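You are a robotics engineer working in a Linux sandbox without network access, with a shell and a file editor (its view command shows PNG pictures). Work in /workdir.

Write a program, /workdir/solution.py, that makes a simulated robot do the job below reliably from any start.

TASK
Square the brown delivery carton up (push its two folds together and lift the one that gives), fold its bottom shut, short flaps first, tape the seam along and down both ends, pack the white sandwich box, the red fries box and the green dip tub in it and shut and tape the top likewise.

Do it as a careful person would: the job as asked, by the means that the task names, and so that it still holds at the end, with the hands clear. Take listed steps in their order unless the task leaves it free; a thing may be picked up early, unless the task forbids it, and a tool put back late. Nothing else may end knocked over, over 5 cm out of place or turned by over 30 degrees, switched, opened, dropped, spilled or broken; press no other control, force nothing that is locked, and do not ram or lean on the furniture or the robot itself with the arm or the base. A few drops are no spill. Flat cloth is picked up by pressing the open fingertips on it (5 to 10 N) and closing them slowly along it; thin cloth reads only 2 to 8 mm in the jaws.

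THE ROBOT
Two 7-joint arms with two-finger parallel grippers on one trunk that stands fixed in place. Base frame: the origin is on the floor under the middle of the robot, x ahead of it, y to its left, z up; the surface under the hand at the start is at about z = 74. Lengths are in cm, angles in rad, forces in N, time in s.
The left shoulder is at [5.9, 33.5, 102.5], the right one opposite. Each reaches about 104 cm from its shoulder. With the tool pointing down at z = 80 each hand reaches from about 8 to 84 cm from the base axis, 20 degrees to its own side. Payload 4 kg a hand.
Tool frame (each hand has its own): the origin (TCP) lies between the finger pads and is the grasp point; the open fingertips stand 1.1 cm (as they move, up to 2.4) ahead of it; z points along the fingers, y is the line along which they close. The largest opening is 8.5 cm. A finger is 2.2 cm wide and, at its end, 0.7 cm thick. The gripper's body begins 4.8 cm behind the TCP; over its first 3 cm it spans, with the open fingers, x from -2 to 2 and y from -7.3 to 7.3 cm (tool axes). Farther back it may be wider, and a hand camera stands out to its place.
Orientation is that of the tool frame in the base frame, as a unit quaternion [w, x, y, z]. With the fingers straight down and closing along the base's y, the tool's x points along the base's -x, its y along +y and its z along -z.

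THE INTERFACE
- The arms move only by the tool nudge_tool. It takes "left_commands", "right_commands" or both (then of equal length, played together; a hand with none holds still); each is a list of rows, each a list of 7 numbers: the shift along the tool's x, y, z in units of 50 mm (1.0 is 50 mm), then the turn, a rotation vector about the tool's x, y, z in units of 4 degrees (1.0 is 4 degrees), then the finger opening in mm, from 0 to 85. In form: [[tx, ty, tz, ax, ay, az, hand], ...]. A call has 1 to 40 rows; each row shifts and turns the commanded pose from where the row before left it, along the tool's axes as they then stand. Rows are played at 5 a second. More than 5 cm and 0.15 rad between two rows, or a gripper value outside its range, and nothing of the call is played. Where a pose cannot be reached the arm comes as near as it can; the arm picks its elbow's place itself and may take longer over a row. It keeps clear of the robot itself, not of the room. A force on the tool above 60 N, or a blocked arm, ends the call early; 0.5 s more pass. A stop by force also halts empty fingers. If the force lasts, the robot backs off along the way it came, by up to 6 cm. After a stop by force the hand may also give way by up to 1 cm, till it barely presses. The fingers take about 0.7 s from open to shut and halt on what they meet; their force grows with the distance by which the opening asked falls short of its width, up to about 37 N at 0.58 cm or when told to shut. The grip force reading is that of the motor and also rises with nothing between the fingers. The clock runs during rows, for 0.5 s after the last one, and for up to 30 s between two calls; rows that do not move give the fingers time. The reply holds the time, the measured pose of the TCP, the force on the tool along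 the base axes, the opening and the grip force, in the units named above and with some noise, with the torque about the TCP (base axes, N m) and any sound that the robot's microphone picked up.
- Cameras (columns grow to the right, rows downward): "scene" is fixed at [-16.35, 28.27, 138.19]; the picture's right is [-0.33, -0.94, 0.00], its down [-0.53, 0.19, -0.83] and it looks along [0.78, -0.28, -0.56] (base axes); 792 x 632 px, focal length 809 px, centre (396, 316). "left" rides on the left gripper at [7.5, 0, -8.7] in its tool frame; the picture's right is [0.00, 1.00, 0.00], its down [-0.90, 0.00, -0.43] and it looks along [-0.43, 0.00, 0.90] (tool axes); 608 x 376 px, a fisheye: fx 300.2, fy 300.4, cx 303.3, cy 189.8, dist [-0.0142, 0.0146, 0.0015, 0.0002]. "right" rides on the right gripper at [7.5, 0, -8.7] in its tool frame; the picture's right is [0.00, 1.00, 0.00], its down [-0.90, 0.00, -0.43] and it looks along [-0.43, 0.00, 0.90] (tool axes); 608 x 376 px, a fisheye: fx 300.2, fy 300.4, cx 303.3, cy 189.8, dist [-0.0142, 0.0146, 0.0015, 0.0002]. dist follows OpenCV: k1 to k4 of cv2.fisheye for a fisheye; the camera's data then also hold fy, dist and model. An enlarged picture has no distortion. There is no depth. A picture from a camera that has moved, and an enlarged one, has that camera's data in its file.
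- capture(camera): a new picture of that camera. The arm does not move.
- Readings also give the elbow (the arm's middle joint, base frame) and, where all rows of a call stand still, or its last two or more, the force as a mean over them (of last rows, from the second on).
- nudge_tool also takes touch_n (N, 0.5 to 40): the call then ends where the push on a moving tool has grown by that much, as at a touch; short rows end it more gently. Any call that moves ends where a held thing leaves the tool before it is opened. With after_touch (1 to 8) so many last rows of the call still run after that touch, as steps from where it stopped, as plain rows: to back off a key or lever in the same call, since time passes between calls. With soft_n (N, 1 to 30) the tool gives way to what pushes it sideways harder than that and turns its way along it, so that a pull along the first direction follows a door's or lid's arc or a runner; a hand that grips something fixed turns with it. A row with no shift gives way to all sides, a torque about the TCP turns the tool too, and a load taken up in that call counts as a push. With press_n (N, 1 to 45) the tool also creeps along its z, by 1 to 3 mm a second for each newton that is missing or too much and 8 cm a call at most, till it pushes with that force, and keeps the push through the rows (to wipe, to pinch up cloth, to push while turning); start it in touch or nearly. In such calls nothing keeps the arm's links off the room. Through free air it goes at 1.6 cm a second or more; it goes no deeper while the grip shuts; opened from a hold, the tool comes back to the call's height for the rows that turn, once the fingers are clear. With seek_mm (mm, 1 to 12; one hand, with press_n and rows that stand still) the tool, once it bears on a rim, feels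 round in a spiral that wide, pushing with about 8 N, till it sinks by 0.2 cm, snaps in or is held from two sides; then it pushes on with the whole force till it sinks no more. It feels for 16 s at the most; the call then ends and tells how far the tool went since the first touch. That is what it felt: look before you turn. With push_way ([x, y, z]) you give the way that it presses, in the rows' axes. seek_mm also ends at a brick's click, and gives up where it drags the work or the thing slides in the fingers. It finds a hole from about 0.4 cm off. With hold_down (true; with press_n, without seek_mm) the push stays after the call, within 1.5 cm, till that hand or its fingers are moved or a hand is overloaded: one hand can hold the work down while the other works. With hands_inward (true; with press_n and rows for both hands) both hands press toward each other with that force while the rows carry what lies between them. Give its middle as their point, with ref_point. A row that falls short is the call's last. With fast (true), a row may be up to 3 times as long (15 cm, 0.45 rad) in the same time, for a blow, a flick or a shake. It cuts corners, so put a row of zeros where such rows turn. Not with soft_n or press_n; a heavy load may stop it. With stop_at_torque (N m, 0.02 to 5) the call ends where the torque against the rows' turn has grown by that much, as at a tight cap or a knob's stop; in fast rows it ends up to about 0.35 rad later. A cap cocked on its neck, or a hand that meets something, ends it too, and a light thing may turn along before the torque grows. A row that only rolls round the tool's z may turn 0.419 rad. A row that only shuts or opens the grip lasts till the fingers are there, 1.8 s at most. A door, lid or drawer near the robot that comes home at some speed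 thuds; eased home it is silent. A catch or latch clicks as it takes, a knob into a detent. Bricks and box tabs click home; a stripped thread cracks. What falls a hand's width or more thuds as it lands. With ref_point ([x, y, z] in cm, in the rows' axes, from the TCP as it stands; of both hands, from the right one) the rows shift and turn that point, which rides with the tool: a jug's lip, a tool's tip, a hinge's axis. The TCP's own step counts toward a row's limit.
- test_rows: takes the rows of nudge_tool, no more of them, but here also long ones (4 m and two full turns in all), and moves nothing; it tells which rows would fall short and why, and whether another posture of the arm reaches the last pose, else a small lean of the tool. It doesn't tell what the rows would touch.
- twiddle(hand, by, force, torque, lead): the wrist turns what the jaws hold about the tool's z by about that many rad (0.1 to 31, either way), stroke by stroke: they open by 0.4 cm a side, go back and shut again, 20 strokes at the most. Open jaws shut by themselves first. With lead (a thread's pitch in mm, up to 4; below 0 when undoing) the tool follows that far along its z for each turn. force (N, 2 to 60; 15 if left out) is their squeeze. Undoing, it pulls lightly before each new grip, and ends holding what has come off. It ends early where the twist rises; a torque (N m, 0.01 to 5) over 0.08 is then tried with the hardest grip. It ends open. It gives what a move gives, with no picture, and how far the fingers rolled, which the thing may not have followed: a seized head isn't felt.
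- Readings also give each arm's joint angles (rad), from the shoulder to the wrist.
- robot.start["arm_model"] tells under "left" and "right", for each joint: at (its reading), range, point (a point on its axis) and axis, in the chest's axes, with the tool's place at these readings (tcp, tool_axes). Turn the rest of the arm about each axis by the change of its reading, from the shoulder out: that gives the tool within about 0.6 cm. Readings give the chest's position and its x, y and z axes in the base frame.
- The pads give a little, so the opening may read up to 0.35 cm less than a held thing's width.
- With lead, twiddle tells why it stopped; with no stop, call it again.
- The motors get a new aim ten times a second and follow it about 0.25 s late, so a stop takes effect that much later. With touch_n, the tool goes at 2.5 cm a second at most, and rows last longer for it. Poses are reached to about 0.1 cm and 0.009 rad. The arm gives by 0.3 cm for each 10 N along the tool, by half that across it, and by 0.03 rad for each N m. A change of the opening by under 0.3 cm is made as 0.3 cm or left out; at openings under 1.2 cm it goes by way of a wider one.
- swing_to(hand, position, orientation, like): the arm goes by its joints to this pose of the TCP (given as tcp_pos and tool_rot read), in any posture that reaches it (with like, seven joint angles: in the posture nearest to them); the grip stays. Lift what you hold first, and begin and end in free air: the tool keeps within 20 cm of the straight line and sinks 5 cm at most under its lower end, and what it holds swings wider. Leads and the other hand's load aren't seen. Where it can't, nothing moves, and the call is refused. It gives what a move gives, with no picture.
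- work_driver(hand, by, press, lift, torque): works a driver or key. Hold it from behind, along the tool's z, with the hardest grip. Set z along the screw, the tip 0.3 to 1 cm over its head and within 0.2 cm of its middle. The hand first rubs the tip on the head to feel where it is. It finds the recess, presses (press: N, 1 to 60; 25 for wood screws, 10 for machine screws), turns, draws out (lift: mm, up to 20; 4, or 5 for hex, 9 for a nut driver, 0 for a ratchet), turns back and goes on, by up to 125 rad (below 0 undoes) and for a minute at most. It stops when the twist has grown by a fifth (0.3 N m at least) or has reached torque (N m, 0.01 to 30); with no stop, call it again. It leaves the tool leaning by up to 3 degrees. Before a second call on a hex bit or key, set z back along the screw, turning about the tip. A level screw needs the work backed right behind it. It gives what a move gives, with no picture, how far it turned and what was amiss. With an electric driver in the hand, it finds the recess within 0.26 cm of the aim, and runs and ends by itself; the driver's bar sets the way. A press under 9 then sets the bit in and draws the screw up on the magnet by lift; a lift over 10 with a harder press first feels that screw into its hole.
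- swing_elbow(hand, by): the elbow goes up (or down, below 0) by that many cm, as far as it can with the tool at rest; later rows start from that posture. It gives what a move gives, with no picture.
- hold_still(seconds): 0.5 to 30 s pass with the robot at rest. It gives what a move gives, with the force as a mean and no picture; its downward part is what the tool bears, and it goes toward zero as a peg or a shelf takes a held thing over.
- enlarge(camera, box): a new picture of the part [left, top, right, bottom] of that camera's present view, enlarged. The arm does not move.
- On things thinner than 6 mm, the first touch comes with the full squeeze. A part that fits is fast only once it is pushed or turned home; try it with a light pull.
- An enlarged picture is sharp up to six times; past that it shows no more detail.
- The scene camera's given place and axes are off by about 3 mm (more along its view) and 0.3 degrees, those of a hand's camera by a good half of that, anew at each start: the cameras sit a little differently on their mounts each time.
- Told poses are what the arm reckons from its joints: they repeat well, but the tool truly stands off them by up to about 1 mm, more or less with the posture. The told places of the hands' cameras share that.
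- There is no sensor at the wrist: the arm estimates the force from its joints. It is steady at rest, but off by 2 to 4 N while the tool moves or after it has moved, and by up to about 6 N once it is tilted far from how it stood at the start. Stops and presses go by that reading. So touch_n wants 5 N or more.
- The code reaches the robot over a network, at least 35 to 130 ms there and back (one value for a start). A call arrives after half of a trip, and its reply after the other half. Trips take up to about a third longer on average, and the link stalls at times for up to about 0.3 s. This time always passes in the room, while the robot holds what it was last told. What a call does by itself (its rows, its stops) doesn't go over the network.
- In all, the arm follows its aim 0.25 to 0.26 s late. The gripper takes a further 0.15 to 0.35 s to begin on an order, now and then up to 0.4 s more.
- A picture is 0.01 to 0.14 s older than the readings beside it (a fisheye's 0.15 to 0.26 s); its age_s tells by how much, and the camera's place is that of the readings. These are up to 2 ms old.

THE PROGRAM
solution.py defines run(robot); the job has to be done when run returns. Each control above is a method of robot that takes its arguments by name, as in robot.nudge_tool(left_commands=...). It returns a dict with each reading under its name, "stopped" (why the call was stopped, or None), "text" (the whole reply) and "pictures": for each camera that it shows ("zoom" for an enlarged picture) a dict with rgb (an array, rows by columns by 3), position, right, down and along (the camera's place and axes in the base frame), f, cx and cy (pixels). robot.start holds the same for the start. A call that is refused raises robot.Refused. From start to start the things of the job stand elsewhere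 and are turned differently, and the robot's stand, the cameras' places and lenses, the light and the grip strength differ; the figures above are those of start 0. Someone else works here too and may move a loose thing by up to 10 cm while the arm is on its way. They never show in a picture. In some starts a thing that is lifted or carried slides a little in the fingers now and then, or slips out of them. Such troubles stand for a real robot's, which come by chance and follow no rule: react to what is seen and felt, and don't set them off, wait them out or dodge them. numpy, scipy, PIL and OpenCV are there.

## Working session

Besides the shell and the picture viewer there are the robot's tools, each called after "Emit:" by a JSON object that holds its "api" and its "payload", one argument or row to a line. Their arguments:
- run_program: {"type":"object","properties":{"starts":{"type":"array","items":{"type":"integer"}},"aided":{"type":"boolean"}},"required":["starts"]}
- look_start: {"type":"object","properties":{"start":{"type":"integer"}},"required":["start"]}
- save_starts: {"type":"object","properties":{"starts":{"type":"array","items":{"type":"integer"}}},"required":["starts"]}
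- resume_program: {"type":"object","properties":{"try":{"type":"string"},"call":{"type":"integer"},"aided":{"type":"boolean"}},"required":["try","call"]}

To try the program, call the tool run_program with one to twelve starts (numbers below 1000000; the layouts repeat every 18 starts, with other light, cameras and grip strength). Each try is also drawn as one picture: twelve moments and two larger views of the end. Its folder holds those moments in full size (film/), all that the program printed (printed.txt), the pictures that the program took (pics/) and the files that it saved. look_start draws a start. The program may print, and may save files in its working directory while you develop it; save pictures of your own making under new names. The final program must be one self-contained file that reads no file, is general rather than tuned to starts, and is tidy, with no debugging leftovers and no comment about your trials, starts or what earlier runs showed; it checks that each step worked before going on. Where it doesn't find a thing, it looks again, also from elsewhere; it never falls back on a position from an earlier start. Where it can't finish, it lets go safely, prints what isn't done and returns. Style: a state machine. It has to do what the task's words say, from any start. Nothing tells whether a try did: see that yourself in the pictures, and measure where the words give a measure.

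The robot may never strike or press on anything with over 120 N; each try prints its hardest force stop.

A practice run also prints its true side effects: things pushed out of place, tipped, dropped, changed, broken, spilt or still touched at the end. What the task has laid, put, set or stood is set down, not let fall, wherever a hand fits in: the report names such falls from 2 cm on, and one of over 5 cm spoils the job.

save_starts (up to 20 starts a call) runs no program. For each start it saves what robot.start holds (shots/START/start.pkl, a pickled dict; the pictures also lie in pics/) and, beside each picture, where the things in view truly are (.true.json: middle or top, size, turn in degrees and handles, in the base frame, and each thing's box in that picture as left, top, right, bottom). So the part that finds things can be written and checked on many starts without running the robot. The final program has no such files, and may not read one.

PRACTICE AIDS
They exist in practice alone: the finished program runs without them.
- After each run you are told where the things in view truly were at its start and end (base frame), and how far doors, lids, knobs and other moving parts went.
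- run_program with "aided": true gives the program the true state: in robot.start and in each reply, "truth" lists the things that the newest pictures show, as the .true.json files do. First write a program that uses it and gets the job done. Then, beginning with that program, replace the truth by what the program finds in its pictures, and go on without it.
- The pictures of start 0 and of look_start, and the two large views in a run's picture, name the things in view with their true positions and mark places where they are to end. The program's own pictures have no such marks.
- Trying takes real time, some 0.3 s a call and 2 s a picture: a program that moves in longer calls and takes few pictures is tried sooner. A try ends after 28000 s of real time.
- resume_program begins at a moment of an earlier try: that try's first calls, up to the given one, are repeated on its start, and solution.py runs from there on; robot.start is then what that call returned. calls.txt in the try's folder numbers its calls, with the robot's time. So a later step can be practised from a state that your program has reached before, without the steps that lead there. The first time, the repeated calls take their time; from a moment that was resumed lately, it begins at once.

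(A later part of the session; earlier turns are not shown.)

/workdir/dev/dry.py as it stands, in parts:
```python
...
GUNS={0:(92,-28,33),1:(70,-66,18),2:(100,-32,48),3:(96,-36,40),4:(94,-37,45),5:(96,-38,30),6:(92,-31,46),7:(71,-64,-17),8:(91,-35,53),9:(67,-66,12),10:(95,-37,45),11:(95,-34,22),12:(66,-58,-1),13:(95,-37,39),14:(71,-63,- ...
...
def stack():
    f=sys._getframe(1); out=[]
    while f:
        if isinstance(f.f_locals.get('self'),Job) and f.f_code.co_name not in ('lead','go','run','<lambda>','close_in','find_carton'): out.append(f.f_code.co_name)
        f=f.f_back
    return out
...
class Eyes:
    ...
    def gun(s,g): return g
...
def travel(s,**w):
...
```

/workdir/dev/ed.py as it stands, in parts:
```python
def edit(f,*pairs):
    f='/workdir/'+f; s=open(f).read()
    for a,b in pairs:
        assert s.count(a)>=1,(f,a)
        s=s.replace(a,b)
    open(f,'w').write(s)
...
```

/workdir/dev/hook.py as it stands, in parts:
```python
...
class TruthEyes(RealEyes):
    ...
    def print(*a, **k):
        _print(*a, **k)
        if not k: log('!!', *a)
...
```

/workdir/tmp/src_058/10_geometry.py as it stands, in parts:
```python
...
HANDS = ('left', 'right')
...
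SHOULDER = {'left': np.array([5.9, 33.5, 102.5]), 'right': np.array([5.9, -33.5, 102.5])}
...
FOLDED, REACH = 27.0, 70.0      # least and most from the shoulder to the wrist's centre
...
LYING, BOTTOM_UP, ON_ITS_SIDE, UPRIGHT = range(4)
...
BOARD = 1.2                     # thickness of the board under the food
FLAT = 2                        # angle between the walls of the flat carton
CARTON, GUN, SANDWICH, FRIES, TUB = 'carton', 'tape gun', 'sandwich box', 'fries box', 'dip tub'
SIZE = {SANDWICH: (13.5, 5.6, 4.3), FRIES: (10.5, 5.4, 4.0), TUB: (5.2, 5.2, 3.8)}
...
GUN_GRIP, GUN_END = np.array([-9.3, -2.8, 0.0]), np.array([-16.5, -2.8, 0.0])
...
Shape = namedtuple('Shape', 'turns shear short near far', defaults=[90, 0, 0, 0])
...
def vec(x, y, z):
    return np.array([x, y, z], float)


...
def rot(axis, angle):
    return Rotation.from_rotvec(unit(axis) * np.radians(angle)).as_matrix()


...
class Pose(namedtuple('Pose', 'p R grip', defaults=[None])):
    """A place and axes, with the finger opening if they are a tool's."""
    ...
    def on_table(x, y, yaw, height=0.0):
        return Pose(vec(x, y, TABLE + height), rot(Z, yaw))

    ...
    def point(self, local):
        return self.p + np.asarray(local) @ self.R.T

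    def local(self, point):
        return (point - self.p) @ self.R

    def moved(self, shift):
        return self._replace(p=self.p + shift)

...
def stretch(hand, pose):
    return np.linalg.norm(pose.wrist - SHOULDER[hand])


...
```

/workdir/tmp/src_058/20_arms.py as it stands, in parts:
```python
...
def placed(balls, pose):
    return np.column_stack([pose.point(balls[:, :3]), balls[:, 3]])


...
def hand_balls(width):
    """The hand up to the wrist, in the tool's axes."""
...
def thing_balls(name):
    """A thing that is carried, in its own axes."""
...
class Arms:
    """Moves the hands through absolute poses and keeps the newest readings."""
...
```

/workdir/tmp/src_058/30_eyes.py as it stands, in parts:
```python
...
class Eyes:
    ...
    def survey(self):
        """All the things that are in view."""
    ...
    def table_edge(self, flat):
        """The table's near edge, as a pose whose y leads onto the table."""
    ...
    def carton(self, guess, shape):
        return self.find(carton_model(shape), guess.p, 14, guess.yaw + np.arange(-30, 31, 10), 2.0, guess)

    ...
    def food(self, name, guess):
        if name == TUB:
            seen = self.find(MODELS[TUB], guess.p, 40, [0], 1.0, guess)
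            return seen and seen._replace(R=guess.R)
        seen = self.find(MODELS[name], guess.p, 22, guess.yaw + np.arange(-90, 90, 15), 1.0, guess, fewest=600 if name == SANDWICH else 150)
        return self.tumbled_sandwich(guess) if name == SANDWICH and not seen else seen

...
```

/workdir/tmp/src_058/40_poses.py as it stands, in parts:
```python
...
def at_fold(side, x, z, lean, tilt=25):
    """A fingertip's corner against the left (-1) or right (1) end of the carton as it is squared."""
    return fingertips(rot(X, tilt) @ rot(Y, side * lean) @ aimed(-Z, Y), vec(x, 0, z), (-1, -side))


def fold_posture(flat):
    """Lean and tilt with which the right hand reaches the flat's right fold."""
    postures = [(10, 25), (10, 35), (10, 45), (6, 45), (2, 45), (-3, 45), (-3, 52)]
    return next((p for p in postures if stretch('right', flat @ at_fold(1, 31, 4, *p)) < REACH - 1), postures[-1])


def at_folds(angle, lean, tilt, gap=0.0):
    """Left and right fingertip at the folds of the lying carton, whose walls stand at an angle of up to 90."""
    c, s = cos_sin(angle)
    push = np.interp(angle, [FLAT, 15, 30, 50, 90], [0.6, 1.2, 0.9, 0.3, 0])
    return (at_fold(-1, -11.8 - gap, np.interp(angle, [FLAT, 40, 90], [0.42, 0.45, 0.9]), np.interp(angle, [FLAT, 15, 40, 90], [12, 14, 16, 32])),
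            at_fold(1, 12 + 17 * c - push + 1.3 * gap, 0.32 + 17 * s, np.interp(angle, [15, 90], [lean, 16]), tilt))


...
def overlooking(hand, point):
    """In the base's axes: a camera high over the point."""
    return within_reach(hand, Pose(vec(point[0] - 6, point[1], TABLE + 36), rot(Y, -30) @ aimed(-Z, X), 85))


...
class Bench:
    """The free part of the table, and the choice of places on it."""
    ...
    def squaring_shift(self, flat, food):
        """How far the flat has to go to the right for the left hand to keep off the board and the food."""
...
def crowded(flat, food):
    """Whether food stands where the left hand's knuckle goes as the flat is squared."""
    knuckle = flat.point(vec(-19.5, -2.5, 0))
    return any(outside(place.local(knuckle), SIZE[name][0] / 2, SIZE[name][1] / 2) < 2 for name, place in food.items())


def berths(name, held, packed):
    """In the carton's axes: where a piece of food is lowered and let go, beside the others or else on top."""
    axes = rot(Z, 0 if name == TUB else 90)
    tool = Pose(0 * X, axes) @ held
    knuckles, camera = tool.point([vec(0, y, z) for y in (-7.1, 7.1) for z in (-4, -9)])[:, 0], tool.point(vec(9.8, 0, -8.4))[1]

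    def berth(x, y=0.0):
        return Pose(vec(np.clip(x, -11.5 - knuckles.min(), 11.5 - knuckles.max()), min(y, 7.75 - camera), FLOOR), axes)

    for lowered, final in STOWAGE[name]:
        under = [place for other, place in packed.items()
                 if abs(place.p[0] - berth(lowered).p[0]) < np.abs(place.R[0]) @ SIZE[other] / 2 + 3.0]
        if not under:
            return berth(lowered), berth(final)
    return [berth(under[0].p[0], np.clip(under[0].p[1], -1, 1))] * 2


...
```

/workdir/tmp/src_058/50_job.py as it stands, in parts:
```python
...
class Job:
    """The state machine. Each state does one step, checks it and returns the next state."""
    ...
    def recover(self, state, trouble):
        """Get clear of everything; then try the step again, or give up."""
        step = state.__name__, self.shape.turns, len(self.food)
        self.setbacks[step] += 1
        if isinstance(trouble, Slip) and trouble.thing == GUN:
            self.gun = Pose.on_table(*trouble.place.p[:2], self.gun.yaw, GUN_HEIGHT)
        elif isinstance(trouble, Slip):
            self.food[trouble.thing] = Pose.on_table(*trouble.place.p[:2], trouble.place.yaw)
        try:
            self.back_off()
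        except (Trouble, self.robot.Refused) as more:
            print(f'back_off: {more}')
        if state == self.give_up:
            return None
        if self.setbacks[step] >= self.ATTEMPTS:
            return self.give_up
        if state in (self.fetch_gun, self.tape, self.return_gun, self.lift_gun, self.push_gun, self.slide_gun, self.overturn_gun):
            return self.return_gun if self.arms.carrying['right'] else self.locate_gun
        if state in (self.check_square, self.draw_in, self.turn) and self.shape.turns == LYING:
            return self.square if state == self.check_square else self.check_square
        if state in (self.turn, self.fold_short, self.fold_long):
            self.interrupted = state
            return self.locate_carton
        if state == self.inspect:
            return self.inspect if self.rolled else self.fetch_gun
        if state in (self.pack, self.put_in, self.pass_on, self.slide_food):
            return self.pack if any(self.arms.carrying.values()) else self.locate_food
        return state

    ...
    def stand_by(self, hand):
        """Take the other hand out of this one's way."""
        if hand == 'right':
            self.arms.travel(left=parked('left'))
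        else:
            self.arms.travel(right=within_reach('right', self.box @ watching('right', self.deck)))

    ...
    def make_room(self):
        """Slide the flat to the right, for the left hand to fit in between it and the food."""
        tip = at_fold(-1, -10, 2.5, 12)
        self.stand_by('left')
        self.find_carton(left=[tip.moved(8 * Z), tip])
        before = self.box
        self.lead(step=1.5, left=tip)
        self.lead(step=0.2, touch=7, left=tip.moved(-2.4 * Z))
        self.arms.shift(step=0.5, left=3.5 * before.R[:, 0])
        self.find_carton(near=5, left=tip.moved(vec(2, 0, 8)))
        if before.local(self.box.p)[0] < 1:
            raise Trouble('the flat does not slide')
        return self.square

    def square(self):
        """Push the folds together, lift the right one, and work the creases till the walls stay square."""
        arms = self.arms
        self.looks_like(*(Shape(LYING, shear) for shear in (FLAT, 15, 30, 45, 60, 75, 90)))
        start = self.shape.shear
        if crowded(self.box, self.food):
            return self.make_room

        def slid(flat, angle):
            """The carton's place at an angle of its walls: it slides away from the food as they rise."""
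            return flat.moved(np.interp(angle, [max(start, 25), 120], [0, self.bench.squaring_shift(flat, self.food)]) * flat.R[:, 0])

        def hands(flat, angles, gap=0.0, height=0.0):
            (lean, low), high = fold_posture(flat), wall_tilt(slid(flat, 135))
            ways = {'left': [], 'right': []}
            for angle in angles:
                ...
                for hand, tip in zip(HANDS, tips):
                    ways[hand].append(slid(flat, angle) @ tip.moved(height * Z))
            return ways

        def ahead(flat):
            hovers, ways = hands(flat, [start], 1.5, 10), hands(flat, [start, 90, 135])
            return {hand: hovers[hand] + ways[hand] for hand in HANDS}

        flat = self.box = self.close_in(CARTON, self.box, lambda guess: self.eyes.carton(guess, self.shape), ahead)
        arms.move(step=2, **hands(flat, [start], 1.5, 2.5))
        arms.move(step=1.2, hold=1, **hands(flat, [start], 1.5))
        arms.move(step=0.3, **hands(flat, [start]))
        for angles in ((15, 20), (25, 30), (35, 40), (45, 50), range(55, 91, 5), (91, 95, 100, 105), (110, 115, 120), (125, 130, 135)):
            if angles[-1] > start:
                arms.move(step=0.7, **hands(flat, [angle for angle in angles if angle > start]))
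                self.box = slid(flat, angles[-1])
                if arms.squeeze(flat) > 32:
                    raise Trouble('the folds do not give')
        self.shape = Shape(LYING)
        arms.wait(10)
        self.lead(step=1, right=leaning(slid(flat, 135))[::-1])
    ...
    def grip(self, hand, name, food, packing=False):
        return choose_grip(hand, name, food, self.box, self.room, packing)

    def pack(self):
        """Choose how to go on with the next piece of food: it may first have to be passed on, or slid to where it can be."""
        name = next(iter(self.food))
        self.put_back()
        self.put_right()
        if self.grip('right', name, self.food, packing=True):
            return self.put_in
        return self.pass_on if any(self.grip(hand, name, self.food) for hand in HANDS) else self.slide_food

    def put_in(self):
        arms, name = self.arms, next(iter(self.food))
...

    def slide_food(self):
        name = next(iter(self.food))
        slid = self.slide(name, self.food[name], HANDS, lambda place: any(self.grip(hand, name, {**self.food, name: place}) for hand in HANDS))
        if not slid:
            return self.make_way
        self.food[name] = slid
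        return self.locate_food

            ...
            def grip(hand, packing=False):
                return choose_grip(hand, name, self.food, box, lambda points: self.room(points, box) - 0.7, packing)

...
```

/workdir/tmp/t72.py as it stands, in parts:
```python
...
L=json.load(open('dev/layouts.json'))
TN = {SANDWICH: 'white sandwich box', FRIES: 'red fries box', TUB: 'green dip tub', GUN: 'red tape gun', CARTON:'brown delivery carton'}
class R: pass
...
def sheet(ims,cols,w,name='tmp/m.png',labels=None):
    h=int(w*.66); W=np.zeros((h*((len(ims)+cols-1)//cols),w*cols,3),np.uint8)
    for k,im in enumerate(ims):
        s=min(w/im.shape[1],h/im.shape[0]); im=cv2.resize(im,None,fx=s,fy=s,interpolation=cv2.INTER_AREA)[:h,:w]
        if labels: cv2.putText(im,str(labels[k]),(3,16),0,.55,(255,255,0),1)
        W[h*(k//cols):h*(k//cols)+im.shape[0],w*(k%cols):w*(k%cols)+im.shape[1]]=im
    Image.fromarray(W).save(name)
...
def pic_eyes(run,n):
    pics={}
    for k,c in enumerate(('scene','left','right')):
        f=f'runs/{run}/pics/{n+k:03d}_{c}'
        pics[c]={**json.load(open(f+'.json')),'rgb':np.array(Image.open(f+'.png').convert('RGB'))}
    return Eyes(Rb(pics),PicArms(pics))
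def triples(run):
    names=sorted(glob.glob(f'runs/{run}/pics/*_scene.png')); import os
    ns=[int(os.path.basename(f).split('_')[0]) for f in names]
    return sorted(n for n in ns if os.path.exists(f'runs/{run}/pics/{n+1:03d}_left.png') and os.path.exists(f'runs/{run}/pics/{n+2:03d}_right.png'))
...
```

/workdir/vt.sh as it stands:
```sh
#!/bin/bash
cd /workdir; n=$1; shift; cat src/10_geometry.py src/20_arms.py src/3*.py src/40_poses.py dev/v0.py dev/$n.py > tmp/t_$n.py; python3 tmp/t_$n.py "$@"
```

View /workdir/tmp/m.png

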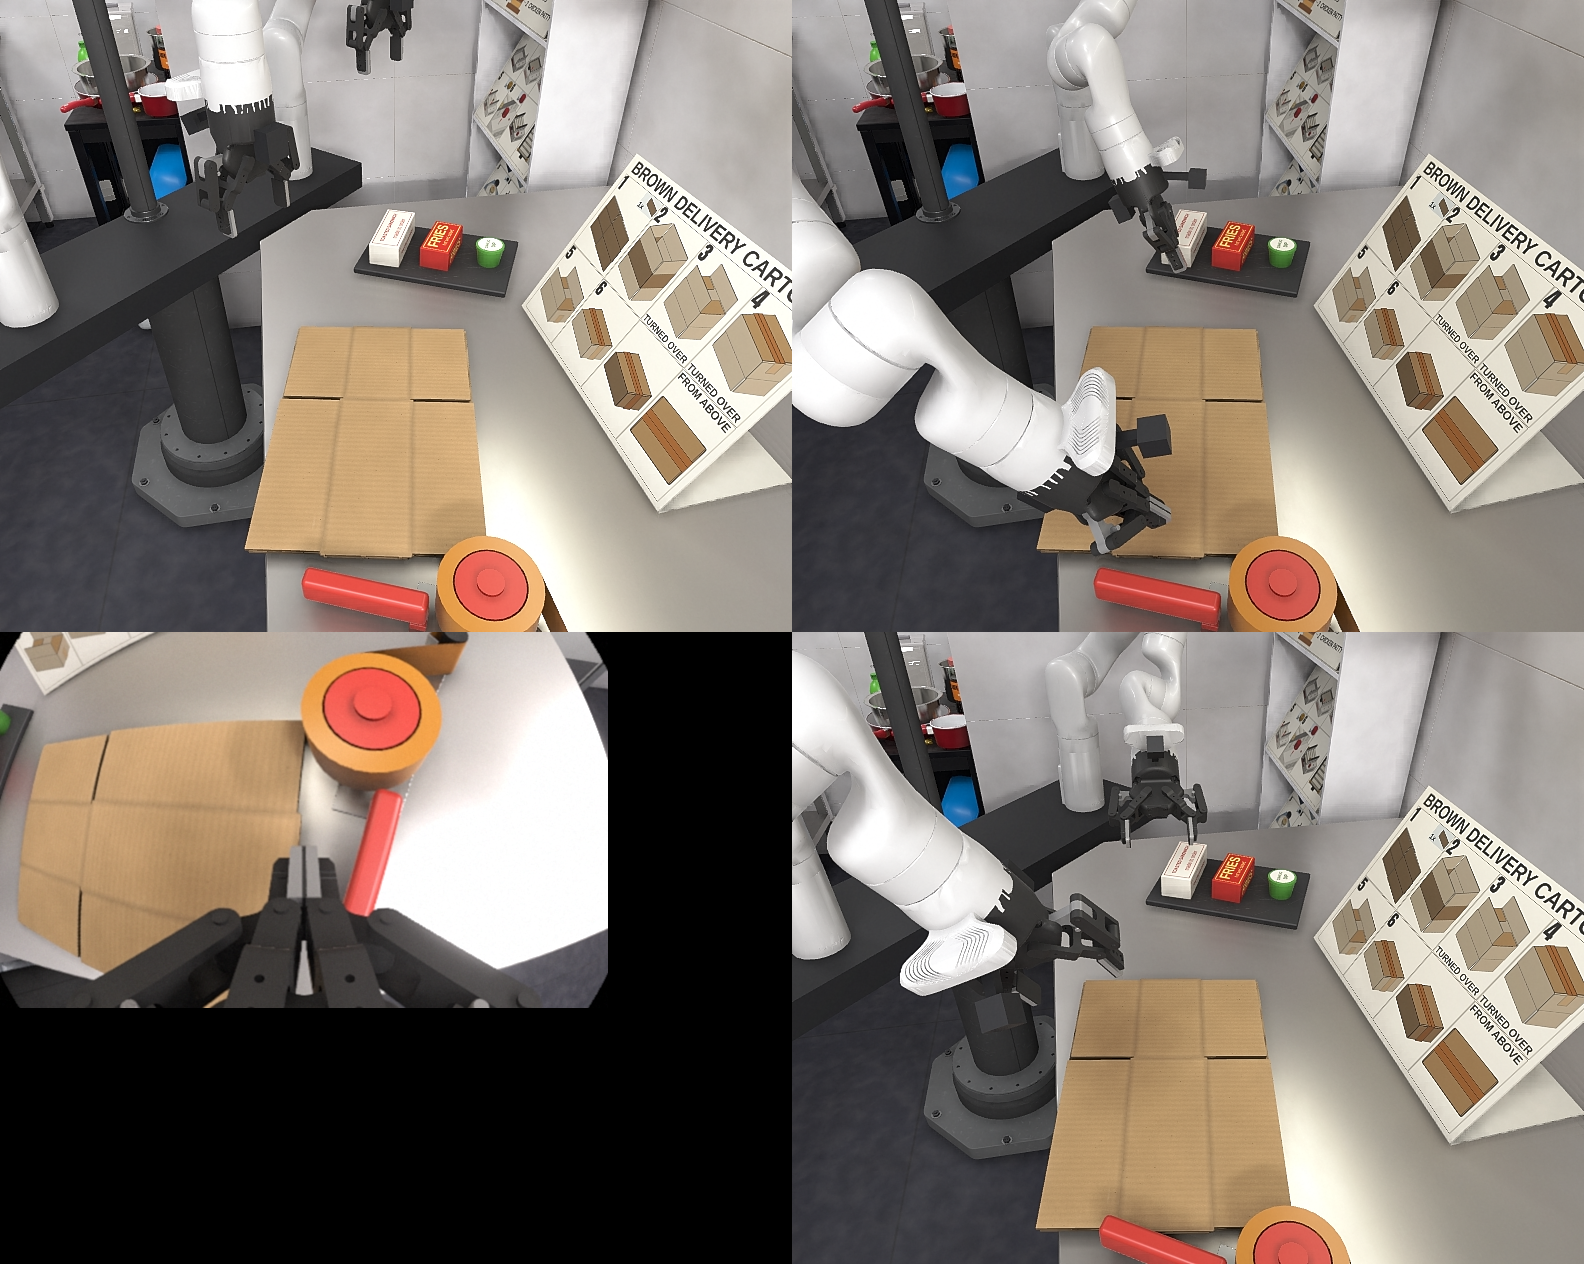

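```bash
cd /workdir && cat > dev/v76.py <<'EOF'
exec(open('src/50_job.py').read())
np.set_printoptions(precision=1,suppress=True)
def st(run):
    e=pic_eyes(run,1); f=e.survey()
    return e,f
import os
for run in ('058_start335','056_start317','048_start299'):
    e,f=st(run); flat=f[CARTON]
    e=pic_eyes(run,triples(run)[1]); s=e.carton(flat,Shape(LYING,FLAT))
    print(run,flat.p,flat.yaw,'closer',s.p,s.yaw,'gun in flat', flat.local(f[GUN].p), 'end',flat.local(f[GUN].point(GUN_END)), fold_posture(s))
    lean,tilt=fold_posture(s)
    for gap in (1.5,0):
        t=s@at_folds(FLAT,lean,tilt,gap)[1]
        hb=placed(hand_balls(0),t); gb=placed(thing_balls(GUN),f[GUN])
        d=np.linalg.norm(hb[:,None,:3]-gb[None,:,:3],axis=2)-hb[:,None,3]-gb[None,:,3]
        i,j=np.unravel_index(d.argmin(),d.shape)
        print('  gap',gap,'stretch',stretch('right',t),'clear',d.min(),hand_balls(0)[i],thing_balls(GUN)[j])
print(REACH)
print(hand_balls(0)); print(thing_balls(GUN))
EOF
./vt.sh v76 & 
cat > dev/v77.py <<'EOF'
exec(open('src/50_job.py').read())
np.set_printoptions(precision=1,suppress=True)
run='058_start331'
print(triples(run))
e=pic_eyes(run,1); f=e.survey()
g=f[SANDWICH]
for n in triples(run)[-6:]:
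    e=pic_eyes(run,n); s=e.food(SANDWICH,g); print(n, s and (s.p,s.yaw))
ims=[]
for n in (1,triples(run)[-1]):
  for k,c in enumerate(('scene','left','right')): ims.append(np.array(Image.open(f'runs/{run}/pics/{n+k:03d}_{c}.png').convert('RGB')))
sheet(ims,3,520)
EOF
./vt.sh v77; wait; grep -n "def food" -A32 src/30_eyes.py; grep -n "def survey" -A45 src/30_eyes.py
```

```text
058_start335 [ 64.5 -12.7  74. ] -56.64139177572046 closer [ 64.4 -12.8  74. ] -56.64139177572046 gun in flat [34.3 13.   3. ] end [33.8 -3.7  3. ] (10, 35)
  gap 1.5 stretch 66.84263185030942 clear -1.5988545717631055 [ 0.   0.6 -3.   2.2] [-14.6  -2.8   0.    2.5]
  gap 0 stretch 65.34695524393751 clear -0.7916020492675919 [ 0.   1.8 -4.   2.2] [-16.3  -2.8   0.    2.5]
056_start317 [ 64.6 -12.6  74. ] -56.8053287180292 closer [ 64.4 -12.6  74. ] -56.30123029447148 gun in flat [34.3 13.   3. ] end [33.9 -3.8  3. ] (10, 35)
  gap 1.5 stretch 67.01973369347513 clear -1.5269362601328207 [ 0.   0.6 -3.   2.2] [-14.6  -2.8   0.    2.5]
  gap 0 stretch 65.52204103305307 clear -0.6632240654293602 [ 0.   1.8 -4.   2.2] [-16.3  -2.8   0.    2.5]
048_start299 [ 64.6 -12.6  74. ] -57.309427141586916 closer [ 64.4 -13.1  74. ] -56.8053287180292 gun in flat [34.1 13.   3. ] end [33.9 -3.7  3. ] (10, 35)
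  gap 1.5 stretch 66.81046834822521 clear -1.8265025401148658 [ 0.   0.6 -0.9  1.5] [-14.6  -2.8   0.    2.5]
  gap 0 stretch 65.31235297824533 clear -0.9181666376924817 [ 0.   1.8 -4.   2.2] [-16.3  -2.8   0.    2.5]
70.0
[[  0.    0.  -31.    5. ]
 [  0.    0.  -27.2   5. ]
 [  0.    0.  -23.4   5. ]
 [  0.    0.  -19.6   5. ]
 [  0.    0.  -15.8   5. ]
 [ -0.   -0.  -12.    5. ]
 [ -3.    0.  -10.    3. ]
 [ -0.8   0.  -10.    3. ]
 [  1.4   0.  -10.    3. ]
 [  3.6   0.  -10.    3. ]
 [  5.8   0.  -10.    3. ]
 [  8.    0.  -10.    3. ]
 [  5.5  -3.  -16.    3.2]
 [  5.5  -1.  -16.    3.2]
 [  5.5   1.  -16.    3.2]
 [  5.5   3.  -16.    3.2]
 [  0.   -0.6   1.4   1.5]
 [  0.   -0.6   0.3   1.5]
 [  0.   -0.6  -0.9   1.5]
 [  0.   -0.6  -2.    1.5]
 [  0.   -0.6  -3.    2.2]
 [  0.   -1.8  -4.    2.2]
 [  0.   -3.   -5.    2.2]
 [  0.   -4.2  -6.    2.2]
 [  0.   -4.2  -6.    2.6]
 [  0.   -2.8  -7.    2.6]
 [  0.   -1.4  -8.    2.6]
 [ -0.   -0.   -9.    2.6]
 [  0.   -0.6  -3.    2. ]
 [  0.   -0.4  -4.2   2. ]
 [  0.   -0.3  -5.5   2. ]
 [  0.   -0.2  -6.8   2. ]
 [ -0.   -0.   -8.    2. ]
 [  0.    0.6   1.4   1.5]
 [  0.    0.6   0.3   1.5]
 [  0.    0.6  -0.9   1.5]
 [  0.    0.6  -2.    1.5]
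 [  0.    0.6  -3.    2.2]
 [  0.    1.8  -4.    2.2]
 [  0.    3.   -5.    2.2]
 [  0.    4.2  -6.    2.2]
 [  0.    4.2  -6.    2.6]
 [  0.    2.8  -7.    2.6]
 [  0.    1.4  -8.    2.6]
 [ -0.   -0.   -9.    2.6]
 [  0.    0.6  -3.    2. ]
 [  0.    0.4  -4.2   2. ]
 [  0.    0.3  -5.5   2. ]
 [  0.    0.2  -6.8   2. ]
 [ -0.   -0.   -8.    2. ]]
[[-18.   -2.8   0.    2.5]
 [-16.3  -2.8   0.    2.5]
 [-14.6  -2.8   0.    2.5]
 [-12.9  -2.8   0.    2.5]
 [-11.1  -2.8   0.    2.5]
 [ -9.4  -2.8   0.    2.5]
 [ -7.7  -2.8   0.    2.5]
 [ -6.   -2.8   0.    2.5]
 [  0.    0.    0.    7. ]
 [  0.1   0.    0.    7. ]
 [  6.   -3.    0.    4. ]
 [  8.2  -4.5   0.    4. ]
 [ 10.5  -6.    0.    4. ]]
[1, 10, 42, 52, 62, 73, 88, 95, 110, 114, 126, 136, 211, 222, 232, 242, 252, 263, 274, 278, 289, 296, 304, 313, 317, 326]
289 (array([88.2, 14.1, 75.2]), np.float64(91.34723011258664))
296 (array([87.4, 13.3, 75.2]), np.float64(93.63366384957713))
304 (array([86.5, 13.3, 75.2]), np.float64(91.34723011258664))
313 (array([86.5, 12.8, 75.2]), np.float64(91.34723011258664))
317 (array([84.8, 13.4, 75.2]), np.float64(35.96230722327618))
326 (array([86.3, 12.8, 75.2]), np.float64(91.34723011258664))
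366:    def food(self, name, guess):
367-        if name == TUB:
368-            seen = self.find(MODELS[TUB], guess.p, 40, [0], 1.0, guess)
369-            return seen and seen._replace(R=guess.R)
370-        seen = self.find(MODELS[name], guess.p, 22, guess.yaw + np.arange(-90, 90, 15), 1.0, guess, fewest=600 if name == SANDWICH else 150)
371-        return self.tumbled_sandwich(guess) if name == SANDWICH and not seen else seen
372-
373-    def tumbled_sandwich(self, guess):
374-        """The sandwich box with any long side up, by the four edges of that side."""
375-        views, (length, *sides), span = self.look(), SIZE[SANDWICH], np.arange(-120, 120) / 4
376-        grid = np.stack(np.meshgrid(span, span, [0.0]), -1)[:, :, 0]
377-        best, seen, distance = 0.53, None, np.linalg.norm(grid, axis=2)
378-        for (width, height), turn in product((sides, sides[::-1]), range(-90, 90, 3)):
379-            frame = Pose(guess.p, rot(Z, guess.yaw + turn))
380-            scores = pale_oblongs(views, frame.point(grid + height * Z), round(4 * length), round(4 * width)) * (distance < 23) - distance / 180
381-            if scores.max() > best:
382-                best, seen = scores.max(), frame._replace(p=frame.point(grid.reshape(-1, 3)[scores.argmax()]))
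383-        return seen
273:    def survey(self):
274-        """All the things that are in view."""
275-        middle, found = vec(65, -10, TABLE), {}
276-        found[CARTON] = self.find(carton_model(Shape(LYING, FLAT)), middle, 45, np.arange(-150, 10, 10), 2.5)
277-        found[GUN] = self.find(MODELS[GUN], middle + GUN_HEIGHT * Z, 70, np.arange(-80, 120, 10), 1.2)
278-        found[FRIES] = self.find(MODELS[FRIES], middle + BOARD * Z, 70, np.arange(0, 180, 20), 1.2)
279-        if found[FRIES]:
280-            found[TUB] = self.find(MODELS[TUB], found[FRIES].p, 20, [0], 1.2)
281-            found[SANDWICH] = self.find(MODELS[SANDWICH], found[FRIES].p, 16, np.arange(0, 180, 20), 1.2)
282-        return {name: pose for name, pose in found.items() if pose}
283-
284-    def table_edge(self, flat):
285-        """The table's near edge, as a pose whose y leads onto the table."""
286-        views = self.look()
287-        depths = np.arange(-32, -9, 0.25)
288-        strip = np.stack(np.meshgrid(np.arange(-40.0, 40), depths, [0.0]), -1)[:, :, 0]
289-        options = []
290-        for turn in range(-24, 25):
291-            frame, steps = flat @ Pose(0 * X, rot(Z, turn)), 0
292-            for view in views:
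293-                seen = np.abs(view.sample(view.maps['brown'], frame.point(strip))) > 0.99
294-                values = view.sample(view.shade, frame.point(strip))
295-                steps = steps + (np.clip(values[6:] - values[:-6], -0.4, 0.6) * seen[6:] * seen[:-6]).sum(1)
296-            steps = np.convolve(steps, np.ones(5), 'same')
297-            options.append((steps.max(), frame @ Pose(depths[steps.argmax() + 3] * Y, np.eye(3))))
298-        return max(options, key=lambda option: option[0])[1]
299-
300-    def carton(self, guess, shape):
301-        return self.find(carton_model(shape), guess.p, 14, guess.yaw + np.arange(-30, 31, 10), 2.0, guess)
302-
303-    def likeliest(self, box, shapes):
304-        views = self.look()
305-        fits = {shape: refine(views, carton_model(shape), box, 2.0, 0.1) for shape in shapes}
306-        shape = max(shapes, key=lambda shape: fits[shape][1])
307-        return shape, fits[shape][0]
308-
309-    def taped(self, box, deck):
310-        """Whether a strip that is more orange than the card runs along the seam and down both ends."""
311-        stations = [(-HALF_LENGTH, -3), (-HALF_LENGTH, -1.5), *((x, 0) for x in range(-10, 11, 4)), (HALF_LENGTH, -1.5), (HALF_LENGTH, -3)]
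312-        points = np.array([[vec(x, y, deck + z) for y in (-1.2, 1.2, -4.5, 4.5)] for x, z in stations])
313-        seen = np.zeros(len(stations), bool)
314-        for view, side in zip(self.look()[1:], (-1, 1)):
315-            tints = view.tint(box.point(points))
316-            contrast = tints[:, :2].mean(1) - tints[:, 2:].mean(1)
317-            seen |= (side * points[:, 0, 0] > -HALF_LENGTH) & (contrast > (0.04, 0.1)).any(1)
318-        return seen.all()
```

View /workdir/tmp/m.png

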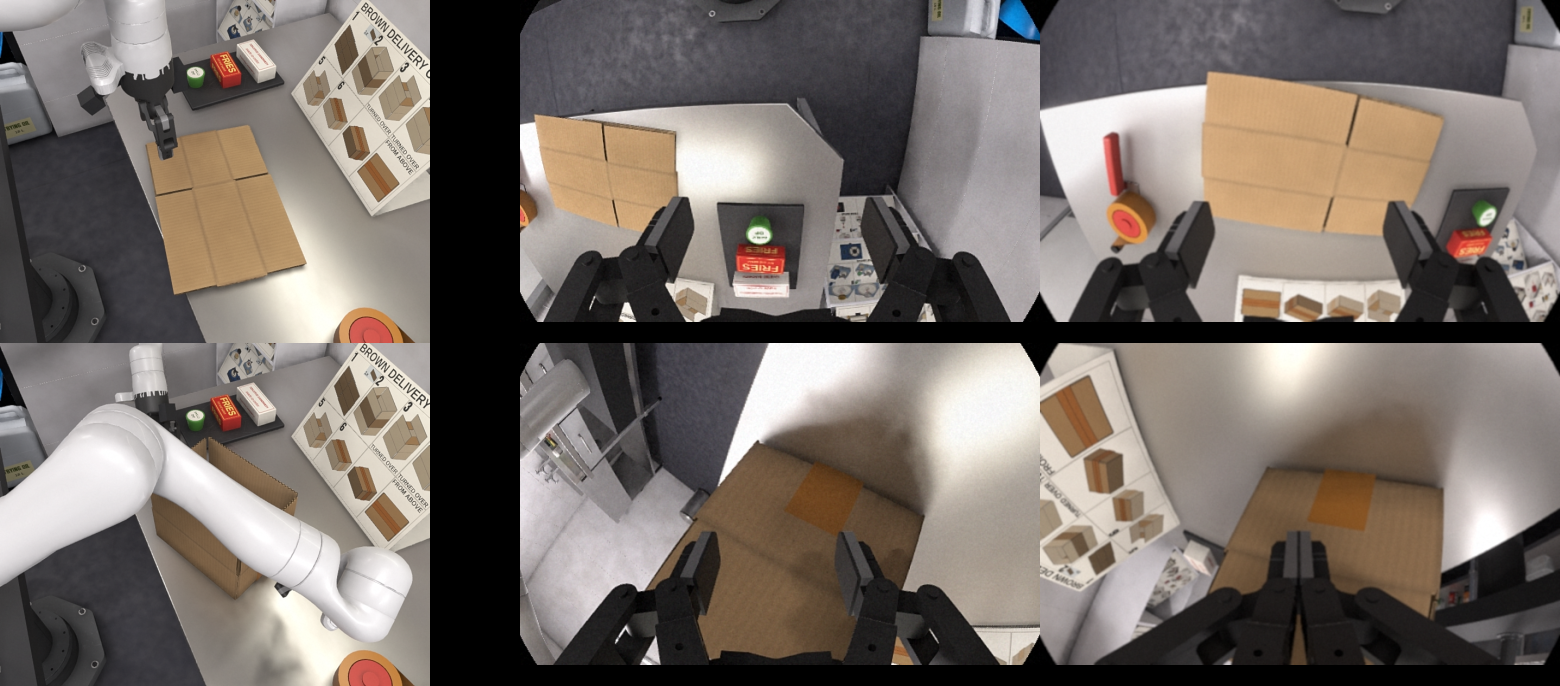

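```bash
cd /workdir && cat dev/ed.py && cat > tmp/e59.py <<'EOF'
import sys; sys.path.insert(0,'dev')
from ed import edit
edit('src/40_poses.py',
('''def berths(name, held, packed):''','''def shunt(flat, angle, food, gun):
    """How far the flat has first to be slid to the right (or left), for the hands to fit in between it and the food or the gun."""
    if crowded(flat, food):
        return 3.5
    hand, body = placed(hand_balls(0), flat @ at_folds(angle, *fold_posture(flat), 1.5)[1]), placed(thing_balls(GUN), gun)
    gaps = np.linalg.norm(hand[:, None, :3] - body[:, :3], axis=2) - hand[:, 3:] - body[:, 3]
    return -3.5 if gaps.min() < 0 and not crowded(flat.moved(-5 * flat.R[:, 0]), food) else 0


def berths(name, held, packed):'''))
edit('src/50_job.py',
('''        """Slide the flat to the right, for the left hand to fit in between it and the food."""
        tip = at_fold(-1, -10, 2.5, 12)
''','''        """Slide the flat along its length, away from the food or from the tape gun."""
        tip, shift = at_fold(-1, -10, 2.5, 12), shunt(self.box, self.shape.shear, self.food, self.gun)
'''),
('''left=3.5 * before.R[:, 0])''','''left=shift * before.R[:, 0])'''),
('''        if before.local(self.box.p)[0] < 1:
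''','''        if np.sign(shift) * before.local(self.box.p)[0] < 1:
'''),
('''        if crowded(self.box, self.food):
            return self.make_room
''','''        if shunt(self.box, start, self.food, self.gun):
            return self.make_room
'''),
('''self.eyes.carton(guess, self.shape), ahead)
''','''self.eyes.carton(guess, self.shape), ahead)
        self.gun = self.eyes.gun(self.gun) or self.gun
        if shunt(flat, start, self.food, self.gun):
            return self.make_room
'''),
('''        if state in (self.check_square, self.draw_in, self.turn) and self.shape.turns == LYING:
            return self.square if state == self.check_square else self.check_square
''','''        if state in (self.make_room, self.check_square):
            return self.square
        if state in (self.draw_in, self.turn) and self.shape.turns == LYING:
            return self.check_square
'''),
('''(self.pack, self.put_in, self.pass_on, self.slide_food):''','''(self.pack, self.put_in, self.pass_on, self.examine_food, self.slide_food, self.make_way):'''),
('''for hand in HANDS) else self.slide_food

''','''for hand in HANDS) else self.examine_food

'''),
('''    def slide_food(self):
''','''    def examine_food(self):
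        """Look from straight above at a piece of food that seems to offer no grip, and at those around it."""
        name = next(iter(self.food))
        hand = min(HANDS, key=lambda hand: np.linalg.norm(self.food[name].p - SHOULDER[hand]))
        self.stand_by(hand)
        self.arms.travel(**{hand: overlooking(hand, self.food[name].p - 8 * X)})
        self.food = {other: self.eyes.food(other, guess) or guess for other, guess in self.food.items()}
        return self.pack if any(self.grip(hand, name, self.food) for hand in HANDS) else self.slide_food

    def slide_food(self):
'''))
EOF
python3 tmp/e59.py && cat > dev/v78.py <<'EOF'
exec(open('src/50_job.py').read())
np.set_printoptions(precision=1,suppress=True)
print(json.dumps(L[0] if isinstance(L,list) else L['0'])[:900])
EOF
./vt.sh v78; sed -n 1,200p dev/dry.py | cut -c1-220 | head -120
```

```text
def edit(f,*pairs):
    f='/workdir/'+f; s=open(f).read()
    for a,b in pairs:
        assert s.count(a)>=1,(f,a)
        s=s.replace(a,b)
    open(f,'w').write(s)
def between(f,a,b,new):
    f='/workdir/'+f; s=open(f).read(); i=s.index(a); j=s.index(b,i) if b else len(s)
    open(f,'w').write(s[:i]+new+s[j:])
{"brown delivery carton": {"name": "brown delivery carton", "centre": [59.9, -4.4, 74.2], "size": [24.0, 10.1, 0.4], "yaw": -61.0, "tilt": 0, "foot_top_z": [74.0, 74.3], "box": [138, 137, 180, 195]}, "white sandwich box": {"name": "white sandwich box", "centre": [51.8, 20.3, 77.3], "size": [13.5, 5.6, 4.3], "yaw": -159.0, "tilt": 0, "foot_top_z": [75.2, 79.5], "box": [196, 100, 283, 215]}, "brown delivery carton inside": {"name": "brown delivery carton inside", "top": [56.0, -6.5, 82.8], "size": [22.8, 15.8], "yaw": -61.0}, "red fries box": {"name": "red fries box", "centre": [48.7, 29.2, 77.2], "size": [10.5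, 5.4, 4.0], "yaw": -164.0, "tilt": 0, "foot_top_z": [75.2, 79.2], "box": [277, 87, 343, 182]}, "green dip tub": {"name": "green dip tub", "centre": [45.8, 37.7, 77.1], "size": [5.2, 5.2, 3.8], "yaw": -161.0, "tilt": 0, "foot_top_z": [75.2, 79.0], "box": [361, 93, 405, 138]}, "black 
# kinematic dry run of the whole job on the known layouts
import traceback
GUNS={0:(92,-28,33),1:(70,-66,18),2:(100,-32,48),3:(96,-36,40),4:(94,-37,45),5:(96,-38,30),6:(92,-31,46),7:(71,-64,-17),8:(91,-35,53),9:(67,-66,12),10:(95,-37,45),11:(95,-34,22),12:(66,-58,-1),13:(95,-37,39),14:(71,-63,-
E=json.load(open('dev/edges.json')); V=os.environ.get('V')
def stack():
    f=sys._getframe(1); out=[]
    while f:
        if isinstance(f.f_locals.get('self'),Job) and f.f_code.co_name not in ('lead','go','run','<lambda>','close_in','find_carton'): out.append(f.f_code.co_name)
        f=f.f_back
    return out
class Fake:
    class Refused(Exception): pass
    def __init__(s,st):
        s.link={h:Linkage(st,h) for h in HANDS}; s.q={h:np.array(st[h+'_joint angles'],float) for h in HANDS}
        s.cmd={h:s.link[h].poses(s.q[h][None])[0] for h in HANDS}; s.grip=dict.fromkeys(HANDS,85); s.t=0; s.notes=[]; s.swings=0; s.ts=0; s.job=None
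        s.start={**st,**s.reply()}; s.worst={}
    def reply(s,text=''):
        r={'text':text+'\nheard: rip snap','stopped':None,'time_s':s.t}; st=stack()
        for h in HANDS:
            p,R,P,_=s.link[h].forward(s.q[h][None]); x,y,z,w=Rotation.from_matrix(R[0]).as_quat(); wd=s.grip[h]/10
            if 'fold_long' in st and h=='left': wd=max(wd,.45)
            if ('pick' in st or s.job and s.job.arms.carrying[h]) and wd<7: wd+=.4
            if h=='right' and s.job and ('take_handle' in st or 'fetch_gun' in st or s.job.arms.carrying[h]==GUN): wd=max(wd,2.2)
            r.update({h+'_tcp_pos':p[0],h+'_tool_rot':[w,x,y,z],h+'_joint angles':s.q[h],h+'_elbow':P[0,3],h+'_width':wd,h+'_moment':[0,0,0],h+'_finger_force':20,h+'_ft_force':[0,0,0]})
        return r
    def note(s,key,v):
        s.worst[key]=max(s.worst.get(key,-9),v)
    def cab(s,h,qs,where):
        if not s.job or not s.job.bench: return
        P=s.link[h].forward(qs)[2]
        for t,pts in zip(s.link[h].poses(qs),P):
            B=np.vstack([placed(hand_balls(8.0),t),chain((pts[3],t.wrist,6.0))]); e=s.job.bench.edge.local(B[:,:3])
            s.note((where,h[0],'CAB'),(B[:,3]+2-np.maximum(47-e[:,1],67-e[:,2])).max())
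    def nudge_tool(s,touch_n=None,**c):
        n=len(next(iter(c.values()))); s.t+=.6; where='<'.join(stack()[:2])
        for k in range(n):
            s.t+=.2; text=''
            for key,rows in c.items():
                h=key[:-9]; row=np.array(rows[k]); assert np.linalg.norm(row[:3])<=1 and np.radians(4)*np.linalg.norm(row[3:6])<=.15 and 0<=row[6]<=85,row
                s.cmd[h]=s.cmd[h]@Pose(5*row[:3],Rotation.from_rotvec(np.radians(4)*row[3:6]).as_matrix()); s.grip[h]=row[6]
                q,m=s.link[h].approach(s.q[h][None],s.cmd[h],5); s.q[h]=q[0]; d,a=s.link[h].poses(q)[0].gap(s.cmd[h])
                if k%3==0: s.cab(h,q,where)
                if not 'travel' in [f.name for f in traceback.extract_stack()]:
                    s.note((where,h[0],'lim'),(np.abs(q[0])-s.link[h].ends+.25).max()); s.note((where,h[0],'sing'),.2-abs(q[0][5]))
                if d>.4 or a>2:
                    text+=f'{h} hand out of reach, approached: row {k+1} (\n'; s.cmd[h]=s.link[h].poses(q)[0]; s.notes.append(f'short {where} {h[0]} {d:.1f} {a:.0f} q{q[0].round(1)}')
            if os.environ.get('Q') and re.search(os.environ['Q'],where) and 'right_commands' in c and k%3==0: print('     ',where,k,s.q['right'].round(1),s.job.box.local(s.cmd['right'].p).round(0))
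            if text: break
        return s.reply(text)
    def swing_to(s,hand,position,orientation,like):
        w,x,y,z=orientation; g=Pose(np.array(position),Rotation.from_quat([x,y,z,w]).as_matrix())
        q,m=s.link[hand].approach(np.array([like]),g,20); dt=1+2.8*np.abs(q[0]-s.q[hand]).max(); s.t+=dt; s.ts+=dt; s.swings+=1
        s.cab(hand,np.linspace(s.q[hand],q[0],8),'<'.join(stack()[:2]))
        s.q[hand]=q[0]; s.cmd[hand]=s.link[hand].poses(q)[0]
        if V: print('     swing',hand,q[0].round(1),f'{dt:.0f}s')
        return s.reply()
    def hold_still(s,seconds): s.t+=seconds; return s.reply()
class Eyes:
    def __init__(s,robot,arms): s.r=robot
    def survey(s):
        l=L[str(START)]; f={n:Pose.on_table(*l[TN[n]]['centre'][:2],l[TN[n]]['yaw'],BOARD*(n!=CARTON)) for n in (CARTON,*SIZE)}
        f[GUN]=Pose.on_table(*GUNS[START],3); return f
    def table_edge(s,flat):
        a,d=E[str(START)]; R=rot(Z,a); return Pose(R[:,1]*d+TABLE*Z,R)
    def carton(s,g,shape): return g.moved(3*g.R[:,0]) if 'make_room' in stack() and s.r.job.box.local(s.r.job.arms.aim['left'].p)[0]>-10 and g.gap(s.r.job.bench.flat)[0]<1 else g
    def likeliest(s,box,shapes): return shapes[0],box
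    def stance(s,box,b): return Shape(b.turns+1),box
    def gun(s,g): return g
    def food(s,n,g): return g
    def __getattr__(s,n): return lambda *a:True
Arms.spread=lambda s,b:1
_di=Job.draw_in
def draw_in(s):
    print(' draw',s.bench.flat.local(s.box.p)[0].round(),overreach(s.box),end=''); return _di(s)
Job.draw_in=draw_in
_up=upending
def upending(l,u,room):
    w=_up(l,u,room)
    if stack()[0]=='tape':
        b=placed(thing_balls(GUN), gun_grip().inverse()); j=room.__self__
        print(' up',j.box.local(w[4].p).round(0),'%.1f'%min((room(placed(b,p)[:,:3])-b[:,3]).min() for p in w),end='')
    return w
Roller.load=lambda s:9
Arms.lag=lambda s,h:(lambda j:j.box.R[:,0]*.37*max(0,13.6-(j.box.inverse()@s.aim[h]@s.held[h].inverse()).point(ROLLER)[0])+.35*Z)(s.robot.job)
_travel=Arms.travel; _arc=Arms._arc; _risk=Arms._risk; RISKS=[]
def risk(s,h,p):
    r=_risk(s,h,p); RISKS.append(r); return r
Arms._risk=risk
_swing=Arms._swing; _move=Arms.move
def swing(s,h,q,g):
    if s.carrying[h]: s.robot.notes.append(f'LADEN SWING {stack()[:2]} {h} {s.carrying[h]} {s.joints(h).round(1)} -> {q.round(1)}')
    RISKS.clear(); _swing(s,h,q,g); s.robot.note(('<'.join(stack()[:2]),h[0],'swingrisk'),min(RISKS)-1.5)
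Arms._swing=swing
def travel(s,**w):
    where='<'.join(stack()[:2]); start=dict(s.aim); n=s.robot.swings
    rk={h:_risk(s,h,_arc(s,h,listed(w[h])[0])) for h in w}
    _travel(s,**w)
    for h in w:
        way=listed(w[h]); st=s.linkage[h].strain(s.joints(h)[None],s._dense(h,way[0],way))[0]
        s.robot.note((where,h[0],'strain'),st-1.5)
        if s.robot.swings==n: s.robot.note((where,h[0],'risk'),rk[h]-1.5)
        if V: print(f'  {where} {h[0]} q{s.joints(h).round(1)} strain {st:.1f} risk {rk[h]:.1f}')
Arms.travel=travel
for START in map(int,sys.argv[1:] or range(18)):
    t0=time.time(); r=Fake(pickle.load(open(f'shots/{START}/start.pkl','rb'))); j=r.job=Job(r); print('==',START,end=' '); j.run(j.survey)
    print(f'  {r.t:.0f}s swings {r.swings} {r.ts:.0f}s cpu {time.time()-t0:.0f}', '; '.join(f'{a} {h} {k} {v:.1f}' for (a,h,k),v in r.worst.items() if v>.05))
    for n in r.notes[:5]: print('    ',n)
```

```bash
cd /workdir && python3 - <<'EOF'
s=open('dev/dry.py').read()
import re
a=s.index("    def carton(s,g,shape):"); b=s.index("\n",a)
s=s[:a]+"""    def carton(s,g,shape):
        j=s.r.job
        if 'make_room' in stack() and getattr(j,'dragged',None) is not None:
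            d,j.dragged=j.dragged,None; print(' shunt',round(d@g.R[:,0],1),end=''); return g.moved(.85*d)
        return g"""+s[b:]
s=s.replace("Arms.spread=lambda","""_sh=Arms.shift
def shift(s,*a,**k):
    if 'make_room' in stack(): s.robot.job.dragged=k['left']
    return _sh(s,*a,**k)
Arms.shift=shift
Arms.spread=lambda""")
s=s.replace("        f[GUN]=Pose.on_table(*GUNS[START],3); return f","""        f[GUN]=Pose.on_table(*GUNS[START],3); s.true=f[SANDWICH]
        if os.environ.get('ERR'): f[SANDWICH]=f[SANDWICH].moved(-2.3*Y)@Pose(0*X,rot(Z,-float(os.environ['ERR'])))
        return f""")
s=s.replace("    def food(s,n,g): return g","""    def food(s,n,g):
        if n==SANDWICH and 'examine_food' in stack(): print(' examine',end='')
        return s.true if n==SANDWICH and g.gap(s.true)[0]<2.5 else g""")
open('dev/dry.py','w').write(s)
EOF
cat > dev/v78.py <<'EOF'
exec(open('src/50_job.py').read())
exec([l for l in open('dev/dry.py') if l.startswith('GUNS')][0])
for S in range(18):
    l=L[str(S)]; f={n:Pose.on_table(*l[TN[n]]['centre'][:2],l[TN[n]]['yaw'],BOARD*(n!=CARTON)) for n in (CARTON,*SIZE)}
    gun=Pose.on_table(*GUNS[S],3); flat=f.pop(CARTON)
    def gap(flat):
        hand, body = placed(hand_balls(0), flat @ at_folds(FLAT, *fold_posture(flat), 1.5)[1]), placed(thing_balls(GUN), gun)
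        return (np.linalg.norm(hand[:, None, :3] - body[:, :3], axis=2) - hand[:, 3:] - body[:, 3]).min()
    sh=shunt(flat,FLAT,f,gun); m=flat.moved(sh*flat.R[:,0])
    print(S,'gap %.1f'%gap(flat),sh,'after %.1f'%gap(m),shunt(m,FLAT,f,gun),'sq',Bench(flat,None,gun,f).squaring_shift(flat,f),Bench(flat,None,gun,f).squaring_shift(m,f))
EOF
./vt.sh v78; (ERR=21 ./dry.sh 7 > tmp/d7.txt 2>&1 & ./dry.sh 11 > tmp/d11.txt 2>&1; wait); cat tmp/d7.txt tmp/d11.txt
```

```text
0 gap 1.2 0 after 1.2 0 sq 14 14
1 gap 9.1 0 after 9.1 0 sq 0 0
2 gap 7.0 0 after 7.0 0 sq 2 2
3 gap 5.7 3.5 after 3.1 0 sq 16 15
4 gap 2.2 0 after 2.2 0 sq 14 14
5 gap 1.3 0 after 1.3 0 sq 1 1
6 gap -0.3 0 after -0.3 0 sq 12 12
7 gap 6.3 0 after 6.3 0 sq 6 6
8 gap 2.3 0 after 2.3 0 sq 16 16
9 gap 3.5 0 after 3.5 0 sq 11 11
10 gap 4.1 0 after 4.1 0 sq 0 0
11 gap -1.6 -3.5 after 0.0 0 sq 8 11
12 gap 1.9 0 after 1.9 0 sq 8 8
13 gap 2.4 0 after 2.4 0 sq 12 12
14 gap 1.9 0 after 1.9 0 sq 0 0
15 gap 2.8 0 after 2.8 0 sq 5 5
16 gap 2.8 3.5 after 0.7 0 sq 16 15
17 gap 7.3 0 after 7.3 0 sq 8 8
== 7  up [38. -9. 12.] 2.8pass_on: the right hand has no grip on the sandwich box where it lies
 up [36. -8. 12.] 1.7The carton is packed and taped.
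  864s swings 51 182s cpu 21 square l strain 0.2; square l sing 0.1; watch<check_square l swingrisk 1.7; fetch_gun r strain 0.1; tape r sing 0.2; return_gun r lim 0.1; set_down<return_gun r strain 1.0; set_down<return_gun r risk 18.1; set_down<return_gun r lim 0.1; release<set_down r lim 0.1
== 11  shunt -3.5 shunt -3.5 up [36.  7. 12.] 1.5 up [36.  4. 12.] 2.2The carton is packed and taped.
  763s swings 37 128s cpu 18 fold_long l lim 0.1; set_down<return_gun r risk 18.1
```

```bash
cd /workdir && python3 - <<'EOF'
import sys; sys.path.insert(0,'dev')
from ed import edit
edit('src/40_poses.py',('gaps.min() < 0 and not crowded','gaps.min() < -0.5 and not crowded'))
EOF
cat > dev/v79.py <<'EOF'
exec(open('src/50_job.py').read())
# grips on the true far sandwich box of layout 7 under small errors
run='058_start331'
e=pic_eyes(run,1); f=e.survey(); flat=f[CARTON]; edge=e.table_edge(flat)
food={n:f[n] for n in SIZE}
j=Job.__new__(Job); j.bench=Bench(flat,edge,f[GUN],food); j.food=food; j.shape=Shape(UPRIGHT); j.gun=f[GUN]
j.box=Pose.on_table(60.1,-24,-67)
print('survey',[bool(j.grip(h,SANDWICH,food)) for h in HANDS])
rng=np.random.default_rng(0); out=[]
for k in range(16):
    p=Pose.on_table(87.9+rng.normal(0,.5),13.3+rng.normal(0,.5),91+rng.normal(0,2.5),BOARD)
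    out.append(''.join('01'[bool(j.grip(h,SANDWICH,{**food,SANDWICH:p}))] for h in HANDS))
print(out)
print(overlooking('left',vec(87.9-8,13.3,75)).p)
EOF
(./vt.sh v79 > tmp/o79.txt 2>&1 & (ERR=30 ./dry.sh 7; ./dry.sh 11) > tmp/d11.txt 2>&1; wait); cat tmp/o79.txt tmp/d11.txt; python tmp/ends.py 058
```

```text
survey [False, True]
['10', '10', '10', '10', '10', '10', '10', '10', '10', '10', '10', '10', '10', '10', '10', '10']
[ 73.9  13.3 110. ]
== 7  up [38. -9. 12.] 2.8pass_on: the right hand has no grip on the sandwich box where it lies
 up [36. -8. 12.] 1.7The carton is packed and taped.
  864s swings 51 182s cpu 21 square l strain 0.2; square l sing 0.1; watch<check_square l swingrisk 1.7; fetch_gun r strain 0.1; tape r sing 0.2; return_gun r lim 0.1; set_down<return_gun r strain 1.0; set_down<return_gun r risk 18.1; set_down<return_gun r lim 0.1; release<set_down r lim 0.1
== 11  shunt -3.5 up [36.  7. 12.] 1.5 up [36.  4. 12.] 2.2The carton is packed and taped.
  745s swings 37 128s cpu 17 fold_long l lim 0.1; set_down<return_gun r risk 18.1
```

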